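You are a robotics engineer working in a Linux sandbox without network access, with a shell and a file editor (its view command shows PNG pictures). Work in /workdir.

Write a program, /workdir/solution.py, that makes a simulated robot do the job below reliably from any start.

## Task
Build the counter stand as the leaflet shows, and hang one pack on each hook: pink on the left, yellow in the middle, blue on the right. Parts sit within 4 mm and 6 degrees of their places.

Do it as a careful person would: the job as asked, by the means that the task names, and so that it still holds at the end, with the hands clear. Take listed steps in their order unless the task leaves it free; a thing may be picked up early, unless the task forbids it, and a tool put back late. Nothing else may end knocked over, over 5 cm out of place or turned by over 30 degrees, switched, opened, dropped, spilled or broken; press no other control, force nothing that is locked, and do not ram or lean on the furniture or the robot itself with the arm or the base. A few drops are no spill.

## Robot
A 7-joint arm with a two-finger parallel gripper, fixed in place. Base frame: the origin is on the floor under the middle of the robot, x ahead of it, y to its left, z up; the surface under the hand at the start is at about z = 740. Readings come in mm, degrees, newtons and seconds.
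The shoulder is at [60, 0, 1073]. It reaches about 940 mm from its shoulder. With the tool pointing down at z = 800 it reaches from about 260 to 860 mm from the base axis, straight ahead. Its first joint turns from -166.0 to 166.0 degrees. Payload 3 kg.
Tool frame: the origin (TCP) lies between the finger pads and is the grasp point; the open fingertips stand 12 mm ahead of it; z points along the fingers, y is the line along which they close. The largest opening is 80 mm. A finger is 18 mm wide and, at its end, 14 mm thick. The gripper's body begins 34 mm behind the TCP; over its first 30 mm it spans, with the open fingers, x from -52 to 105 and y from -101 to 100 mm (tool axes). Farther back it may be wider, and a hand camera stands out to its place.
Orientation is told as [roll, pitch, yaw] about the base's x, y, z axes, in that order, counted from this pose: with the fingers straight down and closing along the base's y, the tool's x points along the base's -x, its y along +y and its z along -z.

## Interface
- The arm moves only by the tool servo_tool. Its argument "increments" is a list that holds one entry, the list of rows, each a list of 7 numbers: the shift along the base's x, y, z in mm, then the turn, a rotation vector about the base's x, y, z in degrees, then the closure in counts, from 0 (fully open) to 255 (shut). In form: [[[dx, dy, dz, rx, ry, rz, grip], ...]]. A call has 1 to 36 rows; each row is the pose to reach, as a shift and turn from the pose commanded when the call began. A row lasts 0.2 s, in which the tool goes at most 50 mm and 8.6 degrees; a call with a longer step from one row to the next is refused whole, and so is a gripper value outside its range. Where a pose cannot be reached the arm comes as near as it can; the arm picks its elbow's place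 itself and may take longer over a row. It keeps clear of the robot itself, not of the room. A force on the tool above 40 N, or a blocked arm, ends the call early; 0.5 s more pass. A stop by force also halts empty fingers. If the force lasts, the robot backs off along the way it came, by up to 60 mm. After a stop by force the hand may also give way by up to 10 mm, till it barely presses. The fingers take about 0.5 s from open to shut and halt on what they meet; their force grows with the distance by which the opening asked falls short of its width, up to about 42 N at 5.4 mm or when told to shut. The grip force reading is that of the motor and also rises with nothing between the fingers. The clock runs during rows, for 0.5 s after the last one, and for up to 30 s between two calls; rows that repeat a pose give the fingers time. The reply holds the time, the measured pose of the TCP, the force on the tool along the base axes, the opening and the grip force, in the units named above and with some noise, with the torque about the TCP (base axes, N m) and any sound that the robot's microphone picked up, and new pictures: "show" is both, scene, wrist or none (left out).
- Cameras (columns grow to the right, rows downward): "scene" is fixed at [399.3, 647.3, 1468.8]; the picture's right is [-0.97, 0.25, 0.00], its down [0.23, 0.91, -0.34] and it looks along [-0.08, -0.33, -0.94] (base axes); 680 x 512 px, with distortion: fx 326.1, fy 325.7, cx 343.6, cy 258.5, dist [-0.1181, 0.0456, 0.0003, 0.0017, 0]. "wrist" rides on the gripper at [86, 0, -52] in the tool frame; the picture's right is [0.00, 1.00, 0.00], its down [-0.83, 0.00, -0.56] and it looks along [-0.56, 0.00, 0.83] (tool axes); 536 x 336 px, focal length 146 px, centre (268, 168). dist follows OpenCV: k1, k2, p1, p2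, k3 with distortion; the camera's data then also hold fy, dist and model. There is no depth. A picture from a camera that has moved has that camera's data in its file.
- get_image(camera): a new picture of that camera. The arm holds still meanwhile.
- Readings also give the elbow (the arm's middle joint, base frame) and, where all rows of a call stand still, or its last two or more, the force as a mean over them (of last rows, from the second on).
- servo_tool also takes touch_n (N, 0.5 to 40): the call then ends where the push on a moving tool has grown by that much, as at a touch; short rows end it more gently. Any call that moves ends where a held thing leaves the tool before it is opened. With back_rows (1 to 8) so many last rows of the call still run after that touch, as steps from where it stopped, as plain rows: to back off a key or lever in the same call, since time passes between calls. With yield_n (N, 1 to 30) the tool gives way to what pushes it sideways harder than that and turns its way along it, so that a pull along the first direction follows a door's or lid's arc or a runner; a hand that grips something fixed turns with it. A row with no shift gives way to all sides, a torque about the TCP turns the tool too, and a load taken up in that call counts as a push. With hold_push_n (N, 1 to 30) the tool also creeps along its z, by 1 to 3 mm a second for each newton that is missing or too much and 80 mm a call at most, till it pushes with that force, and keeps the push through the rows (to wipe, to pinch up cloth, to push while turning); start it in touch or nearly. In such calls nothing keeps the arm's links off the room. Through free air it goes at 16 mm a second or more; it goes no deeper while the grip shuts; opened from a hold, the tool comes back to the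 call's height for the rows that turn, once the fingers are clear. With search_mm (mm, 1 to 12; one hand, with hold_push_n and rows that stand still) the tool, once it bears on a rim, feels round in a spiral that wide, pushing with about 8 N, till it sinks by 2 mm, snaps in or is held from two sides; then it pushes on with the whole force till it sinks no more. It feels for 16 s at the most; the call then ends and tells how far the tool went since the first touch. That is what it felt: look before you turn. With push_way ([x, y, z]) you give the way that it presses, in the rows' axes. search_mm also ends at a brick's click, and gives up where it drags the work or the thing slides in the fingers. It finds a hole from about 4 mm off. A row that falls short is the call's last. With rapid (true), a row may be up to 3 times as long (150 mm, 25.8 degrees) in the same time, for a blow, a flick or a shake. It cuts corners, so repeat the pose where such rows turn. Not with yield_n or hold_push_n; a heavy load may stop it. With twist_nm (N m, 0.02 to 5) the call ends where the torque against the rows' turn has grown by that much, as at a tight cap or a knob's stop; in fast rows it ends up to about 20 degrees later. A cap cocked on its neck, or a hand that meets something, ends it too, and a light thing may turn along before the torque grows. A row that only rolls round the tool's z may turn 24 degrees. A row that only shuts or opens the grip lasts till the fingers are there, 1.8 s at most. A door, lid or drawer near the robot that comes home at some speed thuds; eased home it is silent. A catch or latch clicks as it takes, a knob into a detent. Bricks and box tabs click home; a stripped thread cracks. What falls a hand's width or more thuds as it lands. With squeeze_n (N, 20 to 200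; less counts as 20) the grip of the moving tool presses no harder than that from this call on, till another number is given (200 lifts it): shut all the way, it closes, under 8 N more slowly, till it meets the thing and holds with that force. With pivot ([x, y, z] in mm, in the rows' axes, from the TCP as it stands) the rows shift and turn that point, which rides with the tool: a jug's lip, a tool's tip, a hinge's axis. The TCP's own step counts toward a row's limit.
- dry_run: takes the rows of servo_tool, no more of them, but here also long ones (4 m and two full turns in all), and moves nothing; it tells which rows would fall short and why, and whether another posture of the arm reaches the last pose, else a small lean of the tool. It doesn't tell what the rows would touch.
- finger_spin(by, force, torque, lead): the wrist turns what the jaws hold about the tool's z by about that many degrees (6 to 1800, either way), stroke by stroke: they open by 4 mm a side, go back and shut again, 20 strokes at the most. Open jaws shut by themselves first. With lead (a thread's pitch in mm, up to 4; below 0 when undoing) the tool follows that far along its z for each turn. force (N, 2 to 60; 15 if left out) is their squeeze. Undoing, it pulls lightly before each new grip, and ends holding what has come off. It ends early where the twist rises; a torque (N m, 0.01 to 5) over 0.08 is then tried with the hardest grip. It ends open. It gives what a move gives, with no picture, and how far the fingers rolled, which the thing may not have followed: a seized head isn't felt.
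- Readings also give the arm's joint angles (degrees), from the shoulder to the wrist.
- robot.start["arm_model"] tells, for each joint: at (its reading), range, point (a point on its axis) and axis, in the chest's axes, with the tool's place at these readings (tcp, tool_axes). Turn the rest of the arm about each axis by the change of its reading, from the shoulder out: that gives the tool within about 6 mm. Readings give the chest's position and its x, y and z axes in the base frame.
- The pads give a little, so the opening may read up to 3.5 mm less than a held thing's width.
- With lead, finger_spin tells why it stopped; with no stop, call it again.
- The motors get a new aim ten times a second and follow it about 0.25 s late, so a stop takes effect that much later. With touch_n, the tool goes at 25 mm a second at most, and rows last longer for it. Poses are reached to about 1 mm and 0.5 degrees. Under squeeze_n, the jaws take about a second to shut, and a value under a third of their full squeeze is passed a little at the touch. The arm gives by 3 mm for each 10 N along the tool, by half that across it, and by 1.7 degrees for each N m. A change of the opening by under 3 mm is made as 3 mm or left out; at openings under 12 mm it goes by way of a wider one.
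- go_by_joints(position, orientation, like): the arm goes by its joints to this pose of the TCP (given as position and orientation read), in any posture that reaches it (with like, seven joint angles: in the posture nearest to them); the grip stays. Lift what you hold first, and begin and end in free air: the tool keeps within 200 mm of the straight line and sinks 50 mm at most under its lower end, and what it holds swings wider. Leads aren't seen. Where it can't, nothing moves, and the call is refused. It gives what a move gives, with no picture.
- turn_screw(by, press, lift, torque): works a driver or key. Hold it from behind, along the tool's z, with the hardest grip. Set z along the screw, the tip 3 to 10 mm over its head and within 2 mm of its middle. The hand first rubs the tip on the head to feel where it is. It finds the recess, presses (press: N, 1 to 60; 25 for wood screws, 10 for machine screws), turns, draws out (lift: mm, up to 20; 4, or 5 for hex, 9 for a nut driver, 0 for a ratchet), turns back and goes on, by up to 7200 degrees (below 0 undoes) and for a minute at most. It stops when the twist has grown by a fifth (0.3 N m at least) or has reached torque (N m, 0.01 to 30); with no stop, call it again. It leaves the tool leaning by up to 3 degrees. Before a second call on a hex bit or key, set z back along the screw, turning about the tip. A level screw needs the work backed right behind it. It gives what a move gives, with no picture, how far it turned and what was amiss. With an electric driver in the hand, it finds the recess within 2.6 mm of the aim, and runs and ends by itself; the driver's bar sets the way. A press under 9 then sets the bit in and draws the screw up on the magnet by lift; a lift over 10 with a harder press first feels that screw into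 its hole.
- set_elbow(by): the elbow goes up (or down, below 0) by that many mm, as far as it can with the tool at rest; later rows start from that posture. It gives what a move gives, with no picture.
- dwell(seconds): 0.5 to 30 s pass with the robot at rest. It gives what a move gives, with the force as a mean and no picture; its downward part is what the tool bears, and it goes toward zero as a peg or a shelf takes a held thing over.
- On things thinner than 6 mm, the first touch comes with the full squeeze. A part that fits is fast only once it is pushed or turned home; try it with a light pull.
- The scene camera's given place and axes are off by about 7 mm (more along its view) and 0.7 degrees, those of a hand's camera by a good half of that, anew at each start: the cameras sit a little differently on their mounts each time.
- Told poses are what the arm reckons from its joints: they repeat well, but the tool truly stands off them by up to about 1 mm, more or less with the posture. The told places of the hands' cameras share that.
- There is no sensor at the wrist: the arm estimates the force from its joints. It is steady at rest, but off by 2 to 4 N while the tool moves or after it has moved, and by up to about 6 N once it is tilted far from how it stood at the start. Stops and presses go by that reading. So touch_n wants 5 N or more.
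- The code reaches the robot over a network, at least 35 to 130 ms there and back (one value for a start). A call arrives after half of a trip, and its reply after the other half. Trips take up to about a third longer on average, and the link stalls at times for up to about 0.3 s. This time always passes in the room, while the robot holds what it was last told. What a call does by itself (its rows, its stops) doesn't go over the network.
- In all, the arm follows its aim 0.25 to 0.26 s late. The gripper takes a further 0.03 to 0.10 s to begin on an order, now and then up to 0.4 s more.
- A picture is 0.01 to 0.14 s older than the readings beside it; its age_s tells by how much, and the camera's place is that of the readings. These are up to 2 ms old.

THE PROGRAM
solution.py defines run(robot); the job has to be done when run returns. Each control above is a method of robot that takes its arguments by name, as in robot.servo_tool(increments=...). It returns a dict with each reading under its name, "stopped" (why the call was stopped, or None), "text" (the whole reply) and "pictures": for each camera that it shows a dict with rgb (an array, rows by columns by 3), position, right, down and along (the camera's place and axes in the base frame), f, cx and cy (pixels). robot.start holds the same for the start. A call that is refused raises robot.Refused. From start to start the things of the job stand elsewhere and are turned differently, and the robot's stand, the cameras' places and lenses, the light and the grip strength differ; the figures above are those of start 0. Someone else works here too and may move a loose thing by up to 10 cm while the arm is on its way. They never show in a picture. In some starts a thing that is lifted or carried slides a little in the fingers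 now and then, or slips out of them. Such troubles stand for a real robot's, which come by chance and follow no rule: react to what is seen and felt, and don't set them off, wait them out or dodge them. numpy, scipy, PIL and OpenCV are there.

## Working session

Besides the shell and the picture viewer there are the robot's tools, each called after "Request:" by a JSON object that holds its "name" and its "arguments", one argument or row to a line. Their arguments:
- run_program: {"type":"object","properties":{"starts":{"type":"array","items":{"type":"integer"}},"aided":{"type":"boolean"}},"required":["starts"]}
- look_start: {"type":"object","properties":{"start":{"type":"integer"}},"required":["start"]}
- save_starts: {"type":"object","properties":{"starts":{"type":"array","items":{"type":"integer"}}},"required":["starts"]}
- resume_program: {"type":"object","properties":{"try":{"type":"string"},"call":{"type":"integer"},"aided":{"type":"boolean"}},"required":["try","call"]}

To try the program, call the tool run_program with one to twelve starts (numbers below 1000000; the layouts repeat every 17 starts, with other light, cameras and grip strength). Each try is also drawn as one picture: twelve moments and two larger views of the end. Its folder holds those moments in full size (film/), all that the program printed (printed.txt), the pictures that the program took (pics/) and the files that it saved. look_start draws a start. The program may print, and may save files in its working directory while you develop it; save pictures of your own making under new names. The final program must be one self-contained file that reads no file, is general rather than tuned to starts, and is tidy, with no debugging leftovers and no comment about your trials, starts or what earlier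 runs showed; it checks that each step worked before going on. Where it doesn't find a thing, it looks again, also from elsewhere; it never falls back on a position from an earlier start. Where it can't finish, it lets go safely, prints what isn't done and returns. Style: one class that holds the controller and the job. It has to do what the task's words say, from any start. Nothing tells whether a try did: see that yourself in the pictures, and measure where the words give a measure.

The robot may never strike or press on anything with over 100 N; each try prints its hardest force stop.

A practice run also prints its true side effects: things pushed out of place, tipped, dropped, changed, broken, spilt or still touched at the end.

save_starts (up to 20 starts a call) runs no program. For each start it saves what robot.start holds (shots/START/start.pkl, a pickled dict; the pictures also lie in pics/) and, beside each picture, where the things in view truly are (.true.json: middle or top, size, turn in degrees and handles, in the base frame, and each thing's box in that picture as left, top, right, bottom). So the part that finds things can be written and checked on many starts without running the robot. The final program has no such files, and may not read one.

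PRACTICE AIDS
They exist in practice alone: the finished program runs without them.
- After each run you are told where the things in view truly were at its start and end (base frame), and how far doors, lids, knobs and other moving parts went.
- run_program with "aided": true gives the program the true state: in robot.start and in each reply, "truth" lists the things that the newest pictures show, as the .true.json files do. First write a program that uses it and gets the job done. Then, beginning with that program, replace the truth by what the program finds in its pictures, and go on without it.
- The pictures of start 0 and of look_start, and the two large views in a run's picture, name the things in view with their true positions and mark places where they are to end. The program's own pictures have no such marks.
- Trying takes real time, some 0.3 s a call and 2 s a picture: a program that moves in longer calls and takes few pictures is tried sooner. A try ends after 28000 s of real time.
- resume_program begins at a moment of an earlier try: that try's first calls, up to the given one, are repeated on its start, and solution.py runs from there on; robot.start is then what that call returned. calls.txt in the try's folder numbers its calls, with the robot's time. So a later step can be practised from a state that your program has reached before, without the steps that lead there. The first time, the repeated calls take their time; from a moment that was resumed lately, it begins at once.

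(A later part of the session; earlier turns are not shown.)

```bash
cd /workdir; cat src/c_vision.py; cat dev/tv.py dev/t3.py
```

```text
    # ------------------------------------------------------------------ pictures

    def _view(self, reply, camera="wrist"):
        """A picture with its camera's told pose in the robot's frame."""
        picture = reply["pictures"][camera]
        told = np.eye(4)
        axes = np.column_stack([picture[name] for name in ("right", "down", "along")])
        told[:3, :3] = Rotation.from_matrix(axes).as_matrix()
        told[:3, 3] = picture["position"]
        view = Record(rgb=np.asarray(picture["rgb"]), told=told, on_hand=camera == "wrist", colours=None,
                      focal=np.array([picture["f"], picture.get("fy", picture["f"])]),
                      centre=np.array([picture["cx"], picture["cy"]]) - 0.5, dist=picture.get("dist"),
                      tool=self._tool_in_robot(reply), opening=reply["opening"])
        self._aim(view)
        return view

    def _aim(self, view):
        """Sets a view's pose in the stand's frame and blanks what the hand covers in it."""
        view.pose = inv(self.frame) @ view.told @ (self.eye if view.on_hand else np.eye(4))
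        view.blank = np.zeros(view.rgb.shape[:2], np.uint8)
        if view.on_hand:
            tool = inv(self.frame) @ view.tool
            for corners in self._hand_solids(view.opening)[:7]:
                self._paint(view.blank, view, transform(tool, corners))
            view.blank = cv2.dilate(view.blank, np.ones((self.hand_rim, self.hand_rim), np.uint8))

    @staticmethod
    def _project(view, points):
        """The pixels of points, and whether they fall into the picture."""
        local = (points - view.pose[:3, 3]) @ view.pose[:3, :3]
        flat = local[..., :2] / np.maximum(local[..., 2:], 1)
        seen = local[..., 2] > 12
        if view.dist is not None:
            k1, k2, p1, p2, k3 = view.dist
            x, y = flat[..., 0], flat[..., 1]
            r2 = x * x + y * y
            gain = 1 + r2 * (k1 + r2 * (k2 + r2 * k3))
            flat = np.stack([x * gain + 2 * p1 * x * y + p2 * (r2 + 2 * x * x),
                             y * gain + 2 * p2 * x * y + p1 * (r2 + 2 * y * y)], -1)
            seen &= r2 < 3
        pixels = flat * view.focal + view.centre
        height, width = view.rgb.shape[:2]
        u, v = pixels[..., 0], pixels[..., 1]
        return pixels, seen & (u > 2) & (u < width - 3) & (v > 2) & (v < height - 3)

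    def _paint(self, mask, view, corners, value=1):
        if ((corners - view.pose[:3, 3]) @ view.pose[:3, 2]).min() > 5:
            pixels = np.clip(self._project(view, corners)[0], -5000, 5000)
            cv2.fillConvexPoly(mask, cv2.convexHull(np.round(pixels).astype(np.int32)), value)

    def _colours(self, view):
        """How much each pixel looks like each of the parts' colours."""
        if view.colours is None:
            smooth = cv2.GaussianBlur(view.rgb.astype(np.float32), (0, 0), 0.6)
            level = (smooth + 4) / (self.white if view.on_hand else np.ones(3, np.float32))
            red, blue = np.log(level[..., 0] / level[..., 1]), np.log(level[..., 2] / level[..., 1])
            light = level.max(2) / np.percentile(level.max(2)[view.blank == 0], 80)
            tint = np.hypot(red, 0.7 * blue)
            view.colours = {
                "bright": ramp(level.min(2), 0, np.percentile(level.min(2), 99)) * ramp(tint, 0.6, 0.15),
                "white": ramp(tint, 0.26, 0.15) * ramp(light, 0.5, 0.8),
                "dark": ramp(tint, 0.3, 0.18) * ramp(light, 0.68, 0.45),
                "orange": ramp(red, 0.34, 0.5) * ramp(blue, -0.05, -0.2),
                "purple": ramp(red, 0.05, 0.18) * ramp(blue - red, 0, 0.15),
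                "yellow": ramp(-blue - 1.5 * np.maximum(red, 0), 0.2, 0.5),
                "pink": ramp(red, 0.08, 0.22) * ramp(blue, -0.12, 0) * ramp(red - blue, 0, 0.1),
                "blue": ramp(blue, 0.11, 0.2) * ramp(red, -0.08, -0.18) * ramp(light, 0.3, 0.45),
            }
        return view.colours

    def _layers(self, kind, views, others=()):
        """The colour maps that a kind's marks read, less what the hand and known things account for."""
        layers = []
        for view in views:
            layers.append({})
            for colour in {mark[0] for mark in kind.marks} | set(kind.shape.colours):
                known = np.zeros_like(view.blank)
                for thing in others:
                    for shade, corners in thing.shape.solids:
                        if shade == colour:
                            self._paint(known, view, transform(thing.pose, corners))
                blank = view.blank | cv2.dilate(known, np.ones((3, 3), np.uint8))
                layers[-1][colour] = np.where(blank, -1, self._colours(view)[colour])
        return layers

    def _share(self, colour, points, views, layers):
        """The mean of a colour over groups of points and the views that show them, near ones first."""
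        total, count = 0, 0.08 * points.shape[-2]
        for view, layer in zip(views, layers):
            pixels, seen = self._project(view, points)
            pixels = np.where(seen[..., None], pixels + 0.5, 0).astype(int)
            values = layer[colour][pixels[..., 1], pixels[..., 0]]
            nearness = (2.5 * view.focal[0] / norm(points[..., :1, :] - view.pose[:3, 3], axis=-1)) ** 2 * seen
            total = total + (nearness * np.maximum(values, 0)).sum(-1)
            count = count + (nearness * np.where(values < 0, 0.4, 1)).sum(-1)
        return total / count

    def _support(self, kind, poses, views, layers):
        """How well the colours bear out a thing at each of these poses, up to about 1."""
        batches = np.array_split(poses, 1 + len(poses) // 5000)
        return np.concatenate([sum(weight * self._share(colour, transform(batch, points), views, layers)
                                   for colour, points, weight in kind.marks) for batch in batches])

    def _climb(self, kind, start, pivot, spread, views, layers):
        """Improves a pose by its colours, with random steps in the frame of a pivot."""
        mean, spread = np.zeros(6), np.array(spread, float)
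        scale = spread + 1e-6
        for _ in range(7):
            steps = mean + spread * self.random.standard_normal((200, 6))
            scores = self._support(kind, pivot @ from_twist(steps) @ inv(pivot) @ start, views, layers)
            best = steps[np.argsort(0.002 * ((steps / scale) ** 2).sum(1) - scores)[:25]]
            mean, spread = best.mean(0), 0.7 * best.std(0) + 0.3 * spread
        found = pivot @ from_twist(mean) @ inv(pivot) @ start
        return self._support(kind, found[None], views, layers)[0], found

    def _contrast(self, thing, views, layers):
        """How much more of its colours lie inside a thing's outline than around it, up to 1."""
        colours = thing.shape.colours
        sums = np.zeros((len(colours), 2, 2))
        for view, layer in zip(views, layers):
            labels = np.zeros_like(view.blank)
            for shade, corners in thing.shape.solids:
                self._paint(labels, view, transform(thing.pose, corners), (*colours, "clear").index(shade) + 1)
            for k, colour in enumerate(colours):
                inside = (labels == k + 1).astype(np.uint8)
                wide, close = (cv2.dilate(inside, np.ones((size, size), np.uint8)) for size in (9, 3))
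                for side, region in enumerate((inside > 0, (wide > close) & (labels <= len(colours)))):
                    values = layer[colour][region]
                    sums[k, side] += values[values > 0].sum(), (values >= 0).sum() + 0.3 * (values < 0).sum()
        means = sums[..., 0] / (sums[..., 1] + 10)
        return float(np.mean(means[:, 0] - means[:, 1]))

    def _search(self, name, views, area, rests, spread, others, count=1):
        """The best supported things of a kind that rest in one of the given ways within an area."""
        kind = KINDS[name]
        layers = self._layers(kind, views, others)
        seeds = []
        for rest in rests:
            key = transform(rest, np.array([kind.key], float))[0]
            xs, ys = (np.arange(low, high, kind.cell) for low, high in area)
            spots = np.stack([*np.meshgrid(xs, ys), np.full((len(ys), len(xs)), key[2])], -1).reshape(-1, 3)
            shares = self._share(kind.marks[0][0], spots[:, None], views, layers)
            order = np.argsort(-shares)[:4000 // len(views)]
            spots = spots[order[shares[order] > 0.2]]
            turns = np.array([pose(rz=yaw) @ pose(*-key) @ rest for yaw in range(0, 360, 6)])
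            poses = np.repeat(turns[None], len(spots), 0)
            poses[..., :3, 3] += spots[:, None]
            seeds.append(poses.reshape(-1, 4, 4))
        seeds = np.concatenate(seeds)
        if not len(seeds):
            return []
        scores = self._support(kind, seeds, views, layers)
        centres = transform(seeds, kind.shape.middle[None])[:, 0]
        guesses = []
        while len(guesses) < 3 * count + len(rests) + 1 and scores.max() > 0.15:
            best = scores.argmax()
            pivot = pose(*centres[best])
            thing = Record(name=name, kind=kind, shape=kind.shape, views=list(views))
            support, thing.pose = self._climb(kind, seeds[best], pivot, spread, views, layers)
            match = self._fit(thing, views, pivot, np.array(spread) + 0.3, others=others)
            thing.score = (support + match + 2 * self._contrast(thing, views, layers)) / 4
            guesses.append(thing)
            likeness = (seeds[:, :3, :3] * seeds[best, :3, :3]).sum(1)
            if kind.two_faced:
                likeness[:, :2] = np.abs(likeness[:, :2])
            scores[(likeness.sum(1) > 2.7) & (norm(centres - centres[best], axis=1) < 5 * kind.cell)] = -1
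        found = []
        for thing in sorted(guesses, key=lambda guess: -guess.score):
            if all(self._overlap(thing, other) < 0.25 for other in found):
                found.append(thing)
        return found[:count]

    @staticmethod
    def _overlap(thing, other):
        """The share of a thing's edges that lie in or close by another thing."""
        points = transform(inv(other.pose) @ thing.pose, thing.shape.points)
        outside = np.abs(points[:, None] - other.shape.centres) - other.shape.halves
        return np.mean(outside.max(2).min(1) < 6)

    # ------------------------------------------------------------------ edges

    def _outline(self, thing, view, others):
        """Those of a thing's edge points that a view shows, and the edges' normals in the picture."""
        points = transform(thing.pose, thing.shape.points)
        pixels, seen = self._project(view, points)
        ahead = self._project(view, points + 0.5 * thing.shape.ways @ thing.pose[:3, :3].T)[0] - pixels
        index = np.flatnonzero(seen & (norm(ahead, axis=1) > 0.08))
        index = index[view.blank[pixels[index, 1].astype(int), pixels[index, 0].astype(int)] == 0]
        for body in (thing, *others):
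            planes = body.shape.planes @ inv(body.pose)
            near = planes[..., :3] @ points[index].T + planes[..., 3:] + 0.05
            far = planes[..., :3] @ view.pose[:3, 3:] + planes[..., 3:]
            with np.errstate(divide="ignore", invalid="ignore"):
                crossing = near / (near - far)
            enter = np.where(far < near, crossing, 0).max(1)
            leave = np.where(far >= near, crossing, 1).min(1)
            index = index[~(np.minimum(leave, 1) > np.maximum(enter, 0)).any(0)]
        normals = ahead[index, ::-1] * (-1, 1) / norm(ahead[index], axis=1, keepdims=True)
        return index, pixels[index], normals

    @staticmethod
    def _edges(view, pixels, normals, reach):
        """How far along each normal the nearest clear edge lies, and how strong it is."""
        offsets = np.arange(-reach - 1.5, reach + 1.51, 0.5)
        image, profile = view.rgb.astype(np.float32), 0
        for side in (-1, 0, 1):
            line = pixels[:, None] + offsets[:, None] * normals[:, None] + side * normals[:, None, ::-1] * (-1, 1)
            profile = profile + cv2.remap(image, line.astype(np.float32), None, cv2.INTER_CUBIC,
                                          borderMode=cv2.BORDER_REPLICATE) / 3
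        slope = norm(profile[:, 2:] - profile[:, :-2], axis=2)
        before, at, after, offsets = slope[:, :-2], slope[:, 1:-1], slope[:, 2:], offsets[2:-2]
        merit = ((at >= before) & (at > after) & (at > 4)) * np.sqrt(at) * np.exp(-(offsets / reach) ** 2)
        peak = np.arange(len(merit)), merit.argmax(1)
        before, at, after = before[peak], at[peak], after[peak]
        fine = np.clip(0.5 * (before - after) / (before - 2 * at + after - 1e-9), -1, 1)
        return offsets[peak[1]] + 0.5 * fine, at * (merit[peak] > 0)

    def _fit(self, thing, views, pivot, spread, reaches=(3, 2, 1.5, 1.5), others=None, calibrate=False):
        """Moves a thing's pose onto the edges in the views, and tells the share of edges that match.

        The spread says how far the thing may be off in the pivot's frame.  To calibrate is to
        correct the place of the hand's camera along with it.
        """
        others = [body for body in (self.things if others is None else others) if body is not thing]
        start, eye, state, match = inv(pivot) @ thing.pose, self.eye, np.zeros(12), 0
        stiffness = np.r_[spread, [8, 8, 8, 1, 1, 1] if calibrate else np.full(6, 1e-3)] ** -2.0
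        for reach in reaches:
            rows, misses, weights = [], [], []
            for view in views:
                index, pixels, normals = self._outline(thing, view, others)
                if not len(index):
                    continue
                offsets, strengths = self._edges(view, pixels, normals, reach)
                points = transform(thing.pose, thing.shape.points[index])
                local = transform(inv(view.pose), points)
                pull = normals * view.focal / local[:, 2:]
                pull = np.c_[pull, -(pull * local[:, :2]).sum(1) / local[:, 2]]
                push = pull @ view.pose[:3, :3].T @ pivot[:3, :3]
                lever = transform(inv(pivot), points) - state[:3]
                rows.append(np.c_[push, np.radians(np.cross(lever, push)), -pull, -np.radians(np.cross(local, pull))])
                misses.append(offsets)
                weights.append(np.minimum(strengths / 25, 1))
            if not rows:
                return 0
            rows, misses, weights = map(np.concatenate, (rows, misses, weights))
            step = np.zeros(12)
            for _ in range(8):
                trust = weights / (1 + (4 * (misses - rows @ step) / reach) ** 2)
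                step = np.linalg.solve(rows.T @ (rows * trust[:, None]) + np.diag(stiffness),
                                       rows.T @ (trust * misses) - stiffness * state)
            state += step
            match = np.mean((np.abs(misses - rows @ step) < 0.8) & (weights > 0))
            thing.pose = pivot @ from_twist(state[:6]) @ start
            if calibrate:
                self.eye = eye @ from_twist(state[6:])
                for view in views:
                    self._aim(view)
        return match

import sys,time; sys.path.insert(0,'/workdir/dev')
from lib import survey,SURV,save,grid,lab,bright,big
src=open('/workdir/src/a_geometry.py').read()+open('/workdir/src/b_parts.py').read()+'''
DOWN=np.diag([-1.,1,-1,1])
class S:
    def __init__(self):
        self.frame=pose(z=740); self.eye=np.eye(4); self.white=np.ones(3,np.float32); self.hand_rim=31; self.random=np.random.default_rng(0); self.things=[]
    def _bodies(self): return self.things
    @staticmethod
    def _tool_in_robot(reply): return pose(*reply["position"],*reply["orientation"])@DOWN
    @staticmethod
    def _hand_solids(opening):
        o=opening/2; S=[box(-21,21,-101,101,-62,-34)]
        for s in SIDES: S+=[box(-9,9,s*o,s*(o+15),-6,12),box(-10,10,s*(o+3),s*(o+21),-14,-6),box(-10.5,10.5,s*(o+7),s*(o+26),-34,-14)]
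        return S
'''+open('/workdir/src/c_vision.py').read()
exec(src)
np.set_printoptions(precision=2,suppress=True,linewidth=170)
def show(T): return np.r_[T[:3,3],Rotation.from_matrix(T[:3,:3]).as_euler('xyz',degrees=True)]
def thing(name,p): return Record(name=name,kind=KINDS[name],shape=KINDS[name].shape,pose=p)
def calib(i,mode='cam',verbose=True):
    d=survey(i); L=d['L']; s=S(); T=pose(*d['O'],rz=d['yaw']); t0=time.time(); K=KINDS['base']
    v=s._view(L[0],'scene'); b=s._search('base',[v,s._view(L[0])],((150,950),(-800,800)),[K.rest],(8,8,0,0,0,3),[])[0]; sc,p=b.score,b.pose
    e0=difference(T,s.frame@p); s.frame=s.frame@p
    V=[s._view(o) for o in L[1:]]
    if mode=='tcp':
        m=inv(V[0].tool)@V[0].told
        for v in V: v.told=v.tool@m; s._aim(v)
    pts=K.marks[0][1]; cols=[]
    for v in V[:4]:
        px,seen=s._project(v,pts); px=px[seen].astype(int); cols.append(v.rgb[px[:,1],px[:,0]])
    w=np.median(np.vstack(cols),0)+4; s.white=(w/w[1]).astype(np.float32)
    sc2,p=s._climb(K,np.eye(4),np.eye(4),(12,12,0,0,0,2),V[:4],s._layers(K,V[:4]))
    b=thing('base',p); s.things=[b]
    m1=s._fit(b,V[:4],b.pose,(10,10,.7,.1,.1,2),(4,3,3,2,1.5,1.5),calibrate=True); e1=difference(np.eye(4),s.eye); s.hand_rim=7
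    for v in V: s._aim(v)
    m2=s._fit(b,V,b.pose,(10,10,.7,.1,.1,2),(4,3,2,1.5,1.5,1),calibrate=True)
    s.frame=s.frame@b.pose; b.pose=np.eye(4)
    for v in V: s._aim(v); v.colours=None
    if verbose: print(i,'scene %.2f'%sc,e0[[0,1,5]].round(),'wr %.2f %.2f %.3f'%(sc2,m1,m2),'base',difference(T,s.frame),'eye',difference(np.eye(4),s.eye),(e1-difference(np.eye(4),s.eye))[:3].round(1),'%.1fs'%(time.time()-t0))
    return s,V,d,T
if __name__=='__main__':
    for i in SURV: calib(i)
    for i in SURV[:6]: calib(i,'tcp')
from tv import *
AREA=((-300,330),(-560,640))
if __name__=='__main__':
  for i in [int(a) for a in sys.argv[1:]] or SURV:
    s,V,d,T=calib(i,'tcp',False); t0=time.time(); out=[]
    for name,n in (('leaflet',1),('header',1),('strip',1),('bar',2),('upright',2),('pink',2),('yellow',2),('blue',2),('hook',6)):
        K=KINDS[name]
        sp={'leaflet':(8,8,0,0,0,3),'bar':(4,8,5,1.5,0,3),'strip':(4,8,4,0.5,3,3),'header':(4,8,4,.5,2,3)}.get(name,(3,3,1,0,0,4))
        f=s._search(name,V,AREA,[K.rest],sp,s.things,n+1); s.things+=f[:n]
        bad=''
        for th in f[:n]:
            p=show(th.pose)
            if name=='hook' and (abs(p[0]+10.5)>2 or abs((p[1]+225+20)%40-20)>2 or abs(p[5])>4): bad+='!'
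            if name=='upright' and (abs(p[0]-65)>2 or abs((p[1]+250+40)%80-40)>2 or abs(p[5])>4): bad+='!'
            if name in NOTCHES and (min(abs(p[0]+189),abs(p[0]+131))>3 or abs((p[1]+240+40)%80-40)>3 or abs((p[5]+90)%180-90)>4): bad+='!'
        out.append(name[:2]+' %d-%d(%d)'%(100*f[0].score,100*f[:n][-1].score,100*f[n].score if len(f)>n else 0)+bad)
    print(i,' '.join(out),'%.1f'%(time.time()-t0))
    if len(sys.argv)>1:
        for th in s.things[1:]: print('   ',th.name,'%.2f'%(th.score),show(th.pose).round(1))
```

```bash
cd /workdir; cat dev/arm.py dev/lib.py dev/ex3.py; cat dev/ex2.py
```

```text
from lib import *
from scipy.spatial.transform import Rotation as Rot
np.set_printoptions(precision=1,suppress=True,linewidth=160)
R0=np.diag([-1.,1.,-1.])
def rpy(r,p,y): return Rot.from_euler('xyz',[r,p,y],degrees=True).as_matrix()@R0
def rot(a,t):
    K=np.array([[0,-a[2],a[1]],[a[2],0,-a[0]],[-a[1],a[0],0]]); return np.eye(3)+np.sin(t)*K+(1-np.cos(t))*K@K
class Model:
    def __init__(s,st):
        m=st['arm_model']; c=np.array(st['chest position']); s.at=np.array(m['at']); s.P=np.array(m['point'])+c; s.A=np.array(m['axis']); s.A/=np.linalg.norm(s.A,axis=1,keepdims=True)
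        s.tcp=np.array(m['tcp'])+c; s.R=Rot.from_matrix(np.array(m['tool_axes']).T).as_matrix(); s.range=np.array(m['range'])
    def fk(s,q):
        R=np.eye(3); t=np.zeros(3); P=[];A=[]
        for i in range(7):
            P.append(R@s.P[i]+t); A.append(R@s.A[i]); r=rot(s.A[i],np.radians(q[i]-s.at[i]))
            t=R@(s.P[i]-r@s.P[i])+t; R=R@r
        return R@s.tcp+t,R@s.R,np.array(P),np.array(A)
    def step(s,q,p,R,W=np.ones(7)):
        for it in range(3):
            pc,Rc_,P,A=s.fk(q); J=np.vstack([np.cross(A,pc-P).T/1000,A.T]); e=np.r_[(p-pc)/1000,Rot.from_matrix(R@Rc_.T).as_rotvec()]
            JW=J*W; q=q+np.degrees(JW.T@np.linalg.solve(JW@J.T+1e-6*np.eye(6),e))
        return q
    def follow(s,q,p,R,W=np.ones(7),n=20):
        p0,Ra,_,_=s.fk(q); w=Rot.from_matrix(R@Ra.T).as_rotvec()
        for k in range(1,n+1): q=s.step(q,p0+(p-p0)*k/n,Rot.from_rotvec(w*k/n).as_matrix()@Ra,W)
        return q
    def spheres(s,q):
        p,R,P,A=s.fk(q); S=[]
        w=P[4]; z=A[4]; y=A[5]; x=np.cross(y,z)
        for a,b,c,r in [(0,55,0,55),(0,80,0,50),(0,0,-220,60),(0,0,-300,60),(0,0,-380,62),(0,45,-180,48),(0,70,-135,38),(0,85,-95,36),(0,90,-55,40)]: S.append([*(w+a*x+b*y+c*z),r])
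        t=R[:,2]; o=(p-207*t-w); o/=np.linalg.norm(o)
        for a,b,r in [(0,0,52),(44,0,50),(88,-35,48),(88,10,48),(88,55,47),(88,85,45)]: S.append([*(w+a*o+b*t),r])
        for c in [(0,-45,-125,26),(0,-75,-122,26),(0,60,-110,14),(0,95,-100,14)]: S.append([*(p+R@c[:3]),c[3]])
        return np.array(S)
if __name__=='__main__':
    M=Model(load_start(4)); 
    L=[shot(5,n) for n in range(1,40)]
    for a,b in zip(L[:-1],L[1:]):
        q=M.follow(np.array(a['joint angles']),np.array(b['position']),rpy(*b['orientation']))
        print(q-b['joint angles'],np.array(b['joint angles'])[[0,2]], M.fk(np.array(b['joint angles']))[0]-b['position'])
    from fitlib import box,overlay
    ims=[]
    for r,n in [(6,1),(6,2),(6,4),(7,3),(7,13),(7,18),(7,23),(6,6)]:
        o=shot(r,n); c=o['pictures']['scene']; im=bright(c['rgb']).copy(); q=np.array(o['joint angles'])
        for sp in M.spheres(q):
            d=sp[:3]-c['position']; D=np.linalg.norm(d); d/=D; u=np.cross(d,[0,0,1]); u/=np.linalg.norm(u); v=np.cross(d,u); an=np.linspace(0,6.283,40)[:,None]
            pts=sp[:3]+sp[3]/np.sqrt(max(.01,1-(sp[3]/D)**2))*(np.cos(an)*u+np.sin(an)*v)
            if ((pts-c['position'])@c['along']).min()>60: cv2.polylines(im,[proj(c,pts).astype(np.int32)],True,(255,0,0),1)
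        p,R,_,_=M.fk(q)
        for b in (box(-28,28,-101,101,-100,-34),box(-52,-28,-16,16,-92,-45),box(72,105,-15,15,-80,-42)):
            cv2.polylines(im,[cv2.convexHull(proj(c,b@R.T+p).astype(np.int32))],True,(0,255,0),1)
        ims.append(im[:400,:500])
    save('a',grid(ims,4))
import pickle, json, cv2, numpy as np
def load_start(i): return pickle.load(open(f'/workdir/shots/{i}/start.pkl','rb'))
def load_pic(path):
    c=json.load(open(path.replace('.png','.json')))
    c={k:(np.array(v,float) if isinstance(v,list) else v) for k,v in c.items()}
    c['rgb']=cv2.imread(path)[:,:,::-1].copy()
    return c
def K(c): return np.array([[c['f'],0,c['cx']],[0,c.get('fy',c['f']),c['cy']],[0,0,1.]])
def Rc(c): return np.array([c['right'],c['down'],c['along']],float)
def proj(c,P):
    P=np.asarray(P,float); q=(P-c['position'])@Rc(c).T
    x=q[...,0]/q[...,2]; y=q[...,1]/q[...,2]
    if 'dist' in c:
        k1,k2,p1,p2,k3=c['dist']; r2=x*x+y*y; g=1+k1*r2+k2*r2*r2+k3*r2**3
        x,y=x*g+2*p1*x*y+p2*(r2+2*x*x), y*g+p1*(r2+2*y*y)+2*p2*x*y
    return np.stack([c['f']*x+c['cx'],c.get('fy',c['f'])*y+c['cy']],-1)
def ray(c,uv):
    uv=np.asarray(uv,float).reshape(-1,1,2)
    n=cv2.undistortPoints(uv,K(c),np.array(c.get('dist',np.zeros(5)),float)).reshape(-1,2)
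    d=np.c_[n,np.ones(len(n))]@Rc(c)
    return d/np.linalg.norm(d,axis=1,keepdims=True)
def onz(c,uv,z):
    d=ray(c,uv); return c['position']+d*((z-c['position'][2])/d[:,2])[:,None]
def onplane(c,uv,axis,v):
    d=ray(c,uv); return c['position']+d*((v-c['position'][axis])/d[:,axis])[:,None]
def tri(obs):
    A=np.zeros((3,3));b=np.zeros(3)
    for c,uv in obs:
        d=ray(c,uv)[0];M=np.eye(3)-np.outer(d,d);A+=M;b+=M@c['position']
    return np.linalg.solve(A,b)
def ortho(c,o,ex,ey,w,h,s=1.0,interp=cv2.INTER_CUBIC):
    u,v=np.meshgrid(np.arange(int(w*s))/s,np.arange(int(h*s))/s)
    P=np.asarray(o,float)+u[...,None]*np.asarray(ex,float)+v[...,None]*np.asarray(ey,float)
    uv=proj(c,P).astype(np.float32)
    return cv2.remap(c['rgb'],uv[...,0],uv[...,1],interp)
def save(name,im): cv2.imwrite('/workdir/v/'+name+'.png',np.ascontiguousarray(im[:,:,::-1]))
def big(im,k): return cv2.resize(im,None,fx=k,fy=k,interpolation=cv2.INTER_CUBIC)
def grid(ims,n):
    ims=list(ims)
    while len(ims)%n: ims.append(np.zeros_like(ims[0]))
    return np.vstack([np.hstack(ims[i:i+n]) for i in range(0,len(ims),n)])
def shot(run,n):
    import glob
    d=glob.glob(f'/workdir/runs/{run:03d}_*')[0]
    return pickle.load(open(f'{d}/shot{n:03d}.pkl','rb'))
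def W(run,n): return shot(run,n)['pictures']['wrist']
def bright(im,g=0.7): return (255*np.clip(im/200.,0,1)**g).astype(np.uint8)
def lab(im,t):
    im=np.ascontiguousarray(im); cv2.putText(im,str(t),(5,22),0,0.8,(255,255,0),2); return im
def crop(c,x,y,w,h,k,flip=True):
    im=c['rgb'][::-1,::-1] if flip else c['rgb']
    im=np.pad(im,((200,200),(200,200),(0,0)))
    return big(bright(im[y+200:y+h+200,x+200:x+w+200]),k)
def survey(i):
    import glob
    return pickle.load(open(glob.glob(f'/workdir/runs/*_start{i}/survey.pkl')[0],'rb'))
SURV=[0,1,2,3,4,5,6,7,8,9,10,12,13,14,15,16]
import numpy as np, pickle
from scipy.spatial.transform import Rotation as Rot
R0=np.diag([-1.,1.,-1.])
def rpy(r,p,y): return Rot.from_euler('xyz',[r,p,y],degrees=True).as_matrix()@R0
def run(robot):
    st=robot.start; up=[t for t in st['truth'] if 'upright' in t['name']]
    yaw=45 if abs(abs(up[0]['yaw'])-45)<10 else 0
    F=Rot.from_euler('z',yaw,degrees=True).as_matrix()
    u=max([np.array(t['centre']) for t in up],key=lambda c:(c@F)[1]); O=u-F@[60,-250,u[2]-740]
    last=[st]; L=[dict(st)]
    def go(p,r,show=None,hold=1):
        p=O+F@np.array(p,float); R=F@rpy(*r); o=last[0]; p0=np.array(o['position']); Ra=rpy(*o['orientation'])
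        d=p-p0; w=Rot.from_matrix(R@Ra.T).as_rotvec(degrees=True); n=int(max(1,np.ceil(np.linalg.norm(d)/45),np.ceil(np.linalg.norm(w)/8)))
        rows=[[*map(float,d*k/n),*map(float,w*k/n),0] for k in range(1,n+1)]; rows+=[rows[-1]]*hold
        o=robot.servo_tool(increments=[rows],**({'show':show} if show else {})); last[0]=o
        if show: L.append(dict(o))
    p=(np.array(st['position'])-O)@F
    go([p[0],p[1],max(p[2],345)],[0,0,-yaw])
    for p,r in [((-170,-320,345),(0,0,0)),((-150,-110,345),(0,0,-40)),((-130,130,345),(0,0,40)),((-150,390,345),(0,0,0)),((-60,40,120),(0,0,80)),((-110,0,110),(0,0,0)),((-60,-20,120),(0,0,-80))]:
        if p[2]<200 and last[0]['position'][2]>1000: go((p[0],p[1],345),r)
        go(p,r,'wrist')
        if p[2]<200: go(p,r,hold=0)
    go((-60,-20,345),(0,0,0))
    pickle.dump(dict(O=O,yaw=yaw,L=L),open('survey.pkl','wb'))
import numpy as np, pickle, time
from scipy.spatial.transform import Rotation as Rot
R0=np.diag([-1.,1.,-1.])
def rpy(r,p,y): return Rot.from_euler('xyz',[r,p,y],degrees=True).as_matrix()@R0
O=np.array([590.,-150.,0.])
class Arm:
    def __init__(s,robot):
        s.r=robot; s.last=robot.start; s.sync(); s.g=0; s.n=0; s.dirty=False
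    def sync(s):
        s.p=np.array(s.last['position'],float)-O; s.R=rpy(*s.last['orientation'])
    def path(s,wps,g=None,step=40,hold=1,show=None,tag='',**kw):
        if g is not None: s.g=int(round(255*(1-g/80)))
        rows=[]; p0,Ra=s.p,s.R
        for w in wps:
            p=np.array(w[:3],float); R=w[3] if len(w)>3 else Ra
            d=p-p0; rv=Rot.from_matrix(R@Ra.T).as_rotvec()
            n=int(max(1,np.ceil(np.linalg.norm(d)/step),np.ceil(np.degrees(np.linalg.norm(rv))/8)))
            for k in range(1,n+1): rows.append((p0+d*k/n,Rot.from_rotvec(rv*k/n).as_matrix()@Ra))
            p0,Ra=p,R
        if not rows: rows=[(s.p,s.R)]
        rows+=[rows[-1]]*hold
        while rows:
            part,rows=rows[:20],rows[20:]
            k2=dict(kw)
            if show and not rows: k2['show']=show
            o=s.r.servo_tool(increments=[[[*map(float,p-s.p),*map(float,Rot.from_matrix(R@s.R.T).as_rotvec(degrees=True)),s.g] for p,R in part]],**k2)
            s.last=o; s.p,s.R=part[-1]
            err=np.array(o['position'])-O-s.p; er=Rot.from_matrix(rpy(*o['orientation'])@s.R.T).as_rotvec(degrees=True)
            extra=[l for l in o['text'].split('\n') if l.split(':')[0] not in ('clock','position','orientation','ft_force','ft_torque','opening','finger_force','joint angles','elbow','chest position','chest axes') and not l.startswith('joints allow')]
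            print(f"{o['clock']:6.1f} {tag:10s}",np.round(s.p,1),'err',np.round(err,1),np.round(er,1),'F',o['ft_force'],'op',o['opening'],o['finger_force'],[x[:200] for x in extra])
            if o['stopped']: s.sync(); s.dirty=True; break
            if s.dirty and np.linalg.norm(o['ft_force'])<5 and tag in('up','away'): s.sync(); s.dirty=False
        if show and o.get('pictures'):
            s.n+=1; pickle.dump(dict(o,tag=tag),open(f'shot{s.n:03d}.pkl','wb'))
            P=np.array(o['position']); R=rpy(*o['orientation'])
            T=sorted(o.get('truth',[]),key=lambda t:np.linalg.norm((np.array(t['centre'])-P)*[1,1,.3]))[:1]
            for t in T: print('      shot',s.n,t['name'],'T',np.array(t['centre'])-O,'rel',np.round(np.array(t['centre'])-P,1),t['yaw'],t['tilt'])
        return o
    def grip(s,g,tag='grip'): return s.path([],g=g,hold=2,tag=tag)
def job(a,name,pick,R1,opening,hi,via,put,R2,down,rel,lift=30,depart=40):
    print('==',name)
    x,y,z=pick
    a.path([(*a.p[:2],max(a.p[2],hi)),(x,y,max(a.p[2],hi),R1),(x,y,z+60)],g=opening,show='wrist',tag='over')
    a.path([(x,y,z)],step=20,tag='down',touch_n=10)
    a.grip(0)
    o=a.path([(x,y,z+lift)],step=15,show='wrist',tag='lift')
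    if o['stopped']: raise StopIteration
    o=a.path([(x,y,hi),(via[0][0],via[0][1],hi,R2)]+[v for v in via],tag='carry',show='both',step=30)
    if o['stopped']: raise StopIteration
    for p in put: o=a.path([p],step=4,touch_n=8,tag='put',hold=2)
    a.path([],tag='seated',show='wrist')
    a.grip(rel,'release')
    a.path([tuple(a.p-a.R[:,2]*depart)],step=15,tag='up',show='wrist')
def run(robot):
    a=Arm(robot); t0=time.time()
    try: work(a)
    except StopIteration:
        print('DROP'); a.path([],hold=10,show='both',tag='dropped')
    print('real',time.time()-t0)
def work(a):
    Ru=rpy(0,-25,0)
    for k,(y0,y1) in enumerate(((-250,140),(-330,-140))):
        job(a,'upright',(66,y0,1014),Ru,45,1100,[(0,y1,1060)],[(0,y1,1016)],Ru,0,45,lift=45)
    job(a,'strip',(498.1-590,335.1,771),rpy(0,0,-7.45),25,1130,[(-99,0,900),(-99,0,793)],[(-99,0,773)],rpy(0,0,-90),0,16)
    Rl=rpy(0,0,-90); packs={'pink':[(-188,-320),(-130,-400)],'yellow':[(-188,-400),(-130,-240)],'blue':[(-188,-240),(-130,-320)]}
    for row,zb in enumerate((843,965)):
        job(a,'bar',(-74,235+50*row,762),rpy(0,0,0),25,1100,[(-45,0,zb+14+40),(-16,0,zb+14+22)],[(-12.3,0,zb+14+22),(-12.3,0,zb+12)],Rl,0,20)
        for j,y in enumerate((85,-85,0)):
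            s=1 if y>=0 else -1
            R=rpy(0,-12 if y else 0,90*s); off=-2*s
            job(a,'hook',(-10,-225-40*(3*row+j)+off,793),R,32,1080,[(-12.3,y+off,zb+15.5+14+30)],[(-12.3,y+off,zb+15.5+12)],R,0,26)
        R=rpy(0,0,90)
        for col,y in (('pink',85),('yellow',0),('blue',-85)):
            px,py=packs[col][row]; zs=zb+15.5; zt=zs-15.7-78.2+90
            job(a,col,(px,py+21,838),R,20,1080,[(-85,y+21,zt+60),(-85,y+21,zt)],[(-46.3,y+21,zt),(-46.3,y+21,zt-5)],R,0,12)
    job(a,'header',(-74,384,802),rpy(0,0,0),25,1150,[(0,0,1016-8+54+36)],[(0,0,1016-8+52)],Rl,0,20)
    a.path([(-200,0,1200)],g=80); a.path([(-220,0,1000,rpy(0,-30,0))],show='both')
```

View /workdir/start0/pics/000_scene.png

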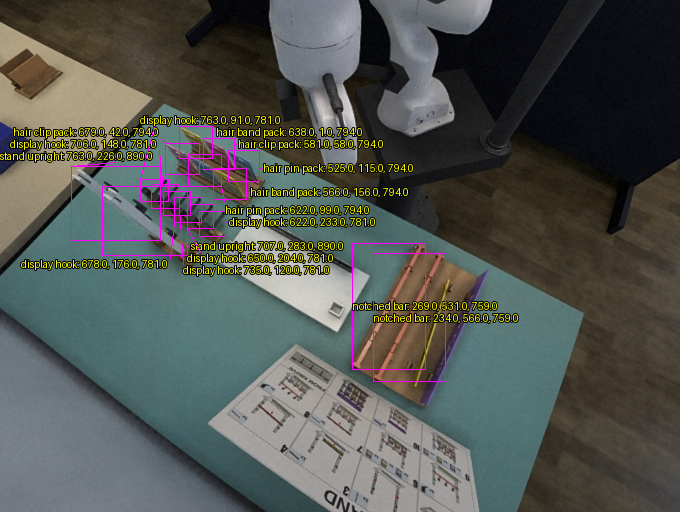

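```bash
cd /workdir; ls runs; ls runs/007*; cat runs/007*/printed.txt | cut -c1-260 | head -80; python3 -c "
import pickle
d=pickle.load(open('shots/0/start.pkl','rb'))
print(d.keys()); print(d['text']); print(d['arm_model'])
"
```

```text
002_start14
003_start4
004_start4
005_start4
006_start4
007_start4
008_start1
008_start18
009_start0
009_start1
009_start2
009_start3
009_start4
009_start5
009_start6
009_start7
009_start8
010_start10
010_start12
010_start13
010_start14
010_start15
010_start16
010_start9
calls.txt
film
film.png
pics
printed.txt
shot001.pkl
shot002.pkl
shot003.pkl
shot004.pkl
shot005.pkl
shot006.pkl
shot007.pkl
shot008.pkl
shot009.pkl
shot010.pkl
shot011.pkl
shot012.pkl
shot013.pkl
shot014.pkl
shot015.pkl
shot016.pkl
shot017.pkl
shot018.pkl
shot019.pkl
shot020.pkl
shot021.pkl
shot022.pkl
shot023.pkl
solution.py
== upright
   2.8 over       [  66. -250. 1074.] err [ 0.1 -0.1  0. ] [ 0.2 -0.  -0.3] F [-0.2, 1.8, -0.4] op 45.1 0.0 []
      shot 1 stand upright T [  60. -250.  890.] rel [-6.10e+00  1.00e-01 -1.84e+02] -90.0 0
   6.0 down       [  66. -250. 1014.] err [-0.1 -0.3  0.1] [ 0.2 -0.  -0.3] F [-0.4, 2.2, -0.3] op 45.1 0.1 []
   7.3 grip       [  66. -250. 1014.] err [-0.1 -0.2  0.2] [ 0.2 -0.  -0.2] F [-0.4, 2.0, -0.4] op 19.8 29.1 ['mean force: [-0.41, 2.1, -0.41]']
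   8.7 lift       [  66. -250. 1059.] err [-0.1  0.   0.1] [ 0.2 -0.  -0.3] F [-0.4, 0.7, -2.9] op 19.8 29.0 []
      shot 2 stand upright T [  60. -250.  935.] rel [  -5.9    0.  -124.1] -90.0 0
  13.1 carry      [   0.  140. 1060.] err [-0.5  0.   0.4] [ 0.1 -0.1  0.1] F [-0.1, 0.4, -4.6] op 19.8 29.1 []
      shot 3 stand upright T [ -7. 140. 937.] rel [  -6.5    0.  -123.4] -90.0 0
  16.1 put        [   0.  140. 1016.] err [0.3 0.7 4. ] [-0.1 -0.2  0.2] F [-1.8, 0.6, -0.6] op 19.8 28.5 ["stopped in row 12: the force on the tool changed by as much as was asked; the commanded pose now lies on the row's line, as far along as the tool got"]
  17.1 seated     [3.000e-01 1.407e+02 1.020e+03] err [0. 0. 0.] [0. 0. 0.] F [-1.8, 0.7, -0.7] op 19.8 28.8 ['mean force: [-1.81, 0.69, -0.67]']
      shot 4 stand upright T [ -6. 140. 897.] rel [  -6.3   -0.7 -123. ] -90.0 0
  18.5 release    [3.000e-01 1.407e+02 1.020e+03] err [0. 0. 0.] [0. 0. 0.] F [-2.0, 1.1, -0.9] op 44.8 0.0 ['mean force: [-1.94, 1.05, -0.88]']
  19.9 up         [ -16.7  140.7 1056.2] err [ 0.  -0.4 -0.8] [0. 0. 0.] F [-0.1, 0.8, -1.1] op 44.8 0.1 []
      shot 5 stand upright T [ -5. 140. 896.] rel [  11.7   -0.3 -159.4] -90.0 0
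== upright
  23.7 over       [  66. -330. 1074.] err [-0.2  0.4  1. ] [-0.1 -0.2  0.2] F [-0.6, 1.5, -0.1] op 44.8 0.0 []
      shot 6 stand upright T [  60. -330.  890.] rel [  -5.8   -0.4 -185. ] -90.0 0
  26.9 down       [  66. -330. 1014.] err [-0.1  0.5  0.8] [-0.1 -0.2  0.2] F [-1.9, 0.6, -1.2] op 44.8 0.0 []
  28.2 grip       [  66. -330. 1014.] err [0.  0.4 0.7] [-0.2 -0.2  0.1] F [-1.5, 0.2, -1.2] op 19.8 29.1 ['mean force: [-1.59, 0.36, -1.19]']
  29.6 lift       [  66. -330. 1059.] err [0.  0.6 0.9] [-0.1 -0.2  0.2] F [0.8, 0.8, -3.0] op 19.8 28.8 []
      shot 7 stand upright T [  60. -329.  936.] rel [  -6.     0.4 -123.9] -90.0 0
  32.6 carry      [   0. -140. 1060.] err [-0.7  0.   0.9] [-0.1 -0.2  0.1] F [-0.8, 0.9, -2.3] op 19.8 29.1 []
      shot 8 stand upright T [  -7. -140.  937.] rel [  -6.3    0.  -123.9] -90.0 0
  35.7 put        [   0. -140. 1016.] err [0.5 0.1 4.6] [-0.1 -0.2  0.2] F [0.7, 1.2, 1.3] op 19.8 28.7 ['mean force: [-0.49, 0.57, 7.17]', "stopped in row 13: the force on the tool changed by as much as was asked; the commanded pose now lies on the row's line
  36.7 seated     [ 5.0000e-01 -1.3990e+02  1.0206e+03] err [0. 0. 0.] [0. 0. 0.] F [0.7, 1.3, 1.1] op 19.8 28.9 ['mean force: [0.69, 1.32, 1.1]']
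      shot 9 stand upright T [  -6. -140.  896.] rel [-6.500e+00 -1.000e-01 -1.246e+02] -90.0 0
  38.1 release    [ 5.0000e-01 -1.3990e+02  1.0206e+03] err [0.  0.  0.1] [0. 0. 0.] F [0.6, 1.5, 1.0] op 44.8 0.1 ['mean force: [0.59, 1.42, 0.95]']
  39.5 up         [ -16.5 -139.9 1056.8] err [-0.7 -0.2 -0.1] [0. 0. 0.] F [-0.5, 1.3, -0.6] op 44.8 0.1 []
      shot 10 stand upright T [  -5. -140.  896.] rel [ 1.220e+01  1.000e-01 -1.607e+02] -90.0 0
== strip
  44.1 over       [-91.9 335.1 943.1] err [-0.4  1.1  0.7] [-0.1 -0.3 -0.2] F [0.2, 2.2, -1.4] op 25.0 0.0 []
  45.5 over       [-91.9 335.1 831. ] err [0.  0.  0.3] [-0.1 -0.3 -0.3] F [0.7, 1.6, -0.8] op 25.0 0.2 []
      shot 11 notched bar T [-74. 285. 759.] rel [ 17.9 -50.1 -72.3] 0.0 0
  48.4 down       [-91.9 335.1 771. ] err [ 0.7  1.2 10.6] [-0.  -0.3 -0.1] F [0.1, 1.8, 0.0] op 25.0 0.1 ["stopped in row 3: the force on the tool changed by as much as was asked; the commanded pose now lies on the row's line, as far along as the tool got"]
  49.8 grip       [-91.2 336.3 781.6] err [-0.9 -0.9  0.2] [0. 0. 0.] F [-1.0, 0.8, -0.9] op 2.6 28.7 ['mean force: [-0.86, 0.96, -0.58]']
  50.9 lift       [-91.9 335.1 801. ] err [-0.3 -1.  -0.1] [0. 0. 0.] F [0.5, 0.2, -1.5] op 2.6 29.3 []
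      shot 12 notched bar T [-74. 285. 759.] rel [ 18.2 -49.1 -41.9] 0.0 0
  56.3 carry      [ -97.2   83.8 1130. ] err [-0.1  0.4 -0.1] [0.3 0.  0.1] F [-0.2, 1.0, -1.3] op 2.6 29.1 []
  60.0 carry      [-99.   0. 793.] err [ 0.4  0.3 -0.2] [-0.1 -0.   0.2] F [1.5, -0.4, -1.7] op 2.2 28.9 []
      shot 13 stand upright T [ -5. 140. 896.] rel [ 93.6 139.7 103.2] -90.0 0
  61.1 put        [-99.   0. 773.] err [ 0.8  0.3 18.5] [-0.1  0.1  0.2] F [-1.0, 1.2, -0.1] op 2.2 29.4 ["stopped in row 2: the force on the tool changed by as much as was asked; the commanded pose now lies on the row's line, as far along as the tool got"]
  62.1 seated     [-9.820e+01  3.000e-01  7.915e+02] err [-0.2 -0.3  0.1] [ 0.1 -0.1  0. ] F [1.6, 1.5, -1.1] op 2.2 29.3 ['mean force: [0.51, 1.27, -0.94]']
      shot 14 stand upright T [ -5. 140. 896.] rel [ 93.4 140.  104.4] -90.0 0
  64.2 release    [-9.820e+01  3.000e-01  7.915e+02] err [-1.3 -1.1  0.1] [ 0.1 -0.1  0. ] F [-0.9, 1.4, -1.3] op 16.3 0.0 ['mean force: [-0.8, 0.69, -1.24]']
  65.6 up         [-9.810e+01  4.000e-01  8.315e+02] err [-1.2 -1.1 -0.3] [ 0.1 -0.1  0. ] F [-2.3, 2.2, 0.2] op 16.3 0.0 []
      shot 15 stand upright T [  -5. -140.  896.] rel [  94.3 -139.3   64.8] -90.0 0
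== bar
  70.2 over       [ -74.   235.  1060.3] err [0.2 0.8 0.9] [-0.2  0.1  0.1] F [-0.5, 0.6, -0.1] op 25.3 0.1 []
  72.2 over       [-74. 235. 822.] err [0.  0.  0.5] [-0.1  0.1  0. ] F [-1.0, 0.2, -1.3] op 25.3 0.1 []
      shot 16 notched bar T [-74. 235. 759.] rel [  0.    0.  -63.5] 0.0 0
  75.4 down       [-74. 235. 762.] err [-0.3 -0.1  0. ] [-0.2  0.1  0. ] F [0.2, 0.7, -0.6] op 25.3 0.2 []
  76.7 grip       [-74. 235. 762.] err [-0.3 -0.1  0.1] [-0.1  0.1  0. ] F [1.3, 0.7, -0.4] op 7.4 28.9 ['mean force: [0.24, 0.57, -0.37]']
  77.9 lift       [-74. 235. 792.] err [-0.2  0.  -0.2] [-0.2  0.1  0. ] F [-0.5, 0.7, -3.5] op 7.4 29.1 []
      shot 17 notched bar T [-74. 235. 789.] rel [ 0.2  0.  -2.8] 0.0 0
  82.5 carry      [ -52.2   58.8 1100. ] err [ 0.1 -0.2  0. ] [0.1 0.2 0.3] F [-0.6, 1.9, -1.8] op 7.4 29.0 []
  85.7 carry      [-16.   0. 879.] err [-0.3  0.   0.5] [ 0.  -0.1  0.1] F [-0.9, 0.7, 1.2] op 7.4 29.5 []
      shot 18 notched bar T [-16.   0. 874.] rel [ 0.3  0.  -5.5] -90.0 0
  86.9 put        [-12.3   0.  879. ] err [-0.3 -0.3  0.5] [ 0.  -0.1  0.1] F [-0.4, 0.8, 0.6] op 7.4 29.3 ['mean force: [-0.41, 0.8, 0.51]']
  88.7 put        [-12.3   0.  855. ] err [ 0.9 -0.1  8.6] [ 0.1 -0.1  0.1] F [0.0, 1.2, 0.9] op 7.4 29.3 ["stopped in row 7: the force on the tool changed by as much as was asked; the commanded pose now lies on the row's line, as far along as the tool got"]
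  89.7 seated     [-1.140e+01 -1.000e-01  8.636e+02] err [-0.1  0.   0. ] [-0.1 -0.   0. ] F [0.2, 1.4, -0.7] op 7.4 29.0 ['mean force: [-0.13, 1.07, -0.46]']
      shot 19 notched bar T [-11.   0. 858.] rel [ 0.5  0.1 -5.6] -90.0 0
  91.1 release    [-1.140e+01 -1.000e-01  8.636e+02] err [-0.1  0.1  0. ] [0. 0. 0.] F [-0.3, 1.9, -1.4] op 20.2 0.1 ['mean force: [-0.32, 1.86, -1.43]']
  92.5 up         [-1.150e+01 -2.000e-01  9.036e+02] err [-0.1 -0.7 -0.4] [0. 0. 0.] F [0.0, 2.1, -1.0] op 20.2 0.1 []
      shot 20 notched bar T [-11.   0. 858.] rel [  0.6   0.9 -45.2] -90.0 0
== hook
  97.1 over       [ -10.6 -148.4 1080. ] err [0.8 0.9 0.7] [0.2 0.1 0.2] F [-0.5, 1.5, -1.2] op 32.3 0.0 []
 100.7 over       [ -10. -227.  853.] err [ 1.5 -0.2  8.9] [ 0.2 -0.2  0.1] F [0.2, 1.4, 0.2] op 32.3 0.1 ['the forearm leant on something, up to 17 N', 'stops so far: 1', 'stopped in row 15: the arm was blocked (forearm on something outside); the commanded po
      shot 21 display hook T [ -36. -225.  781.] rel [-27.5   2.2 -80.9] -90.0 2
 102.0 down       [ -10. -227.  793.] err [ 5.9 -3.4 69.6] [-0.6 -1.3 -0.2] F [0.2, 0.2, -2.1] op 32.3 0.1 ['the forearm leant on something, up to 46 N', 'hardest press of base, trunk or arm so far: 45 N', 'stops so far: 2', 'stopped in row 1: the arm was bloc
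 103.3 grip       [  -4.1 -230.4  862.6] err [-0.7  1.2 -0.4] [0.4 0.2 0. ] F [0.1, -0.3, -2.0] op 0.0 20.9 ['mean force: [0.1, -0.15, -1.94]', 'the forearm leant on something, up to 10 N', 'hardest press of base, trunk or arm so far: 45 N', 'stops so far: 2']
 104.3 lift       [ -10. -227.  823.] err [ 8.9 -5.6 39.9] [-0.1 -0.8 -0.1] F [-0.1, 0.4, 0.0] op 0.0 20.8 ['the forearm leant on something, up to 40 N', 'hardest press of base, trunk or arm so far: 45 N', 'stops so far: 3', 'stopped in row 3: the arm was bloc
      shot 22 display hook T [ -36. -225.  781.] rel [-34.9   7.6 -81.9] -90.0 2
DROP
 107.1 dropped    [  -1.1 -232.6  862.9] err [0.  0.2 0. ] [0. 0. 0.] F [-0.3, 0.5, 0.1] op 0.0 21.3 ['mean force: [-0.2, 0.46, 0.09]', 'the forearm leant on something, up to 6 N', 'hardest press of base, trunk or arm so far: 45 N', 'stops so far: 3']
      shot 23 display hook T [ -36. -225.  781.] rel [-34.9   7.4 -81.9] -90.0 2
real 161.0053699016571
dict_keys(['stopped', 'text', 'clock', 'position', 'orientation', 'ft_force', 'ft_torque', 'opening', 'finger_force', 'joint angles', 'elbow', 'chest position', 'chest axes', 'pictures', 'arm_model'])
clock: 0.0
position: [352.2, 333.6, 1115.9]
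orientation: [-0.1, 0.0, 0.0]
ft_force: [0.0, 0.0, 0.0]
ft_torque: [0.0, 0.0, 0.0]
opening: 79.9
finger_force: 0.2
joint angles: [48.2, -19.9, 0.6, 133.0, 0.1, 66.9, 48.7]
elbow: [40.1, -21.9, 1398.1]
chest position: [0.1, -0.2, 1072.9]
chest axes: [[1.0, 0.0, 0.0], [0.0, 1.0, 0.0], [0.0, 0.0, 1.0]]
{'at': [48.19, -19.87, 0.58, 133.03, 0.14, 66.87, 48.68], 'range': [[-164.0, 164.0], [-99.0, 99.0], [-164.0, 164.0], [6.0, 174.0], [-164.0, 164.0], [-33.0, 179.0], [-209.0, 119.0]], 'point': [[60.0, 0.0, 0.0], [60.0, 0.0, 0.0], [-11.6, -80.0, 297.2], [39.5, -21.7, 325.2], [294.0, 267.9, 250.0], [294.0, 267.9, 250.0], [352.1, 333.9, 142.9]], 'axis': [[0.0, 0.0, 1.0], [-0.7453, 0.6667, 0.0], [-0.2266, -0.2533, 0.9405], [-0.7516, 0.6596, -0.0034], [0.6074, 0.6901, -0.3934], [-0.751, 0.6603, -0.0011], [0.0004, -0.0013, -1.0]], 'slides': [False, False, False, False, False, False, False], 'tcp': [352.2, 333.7, 42.9], 'tool_axes': [[-1.0, 0.0001, -0.0004], [0.0001, 1.0, -0.0013], [0.0004, -0.0013, -1.0]]}
```

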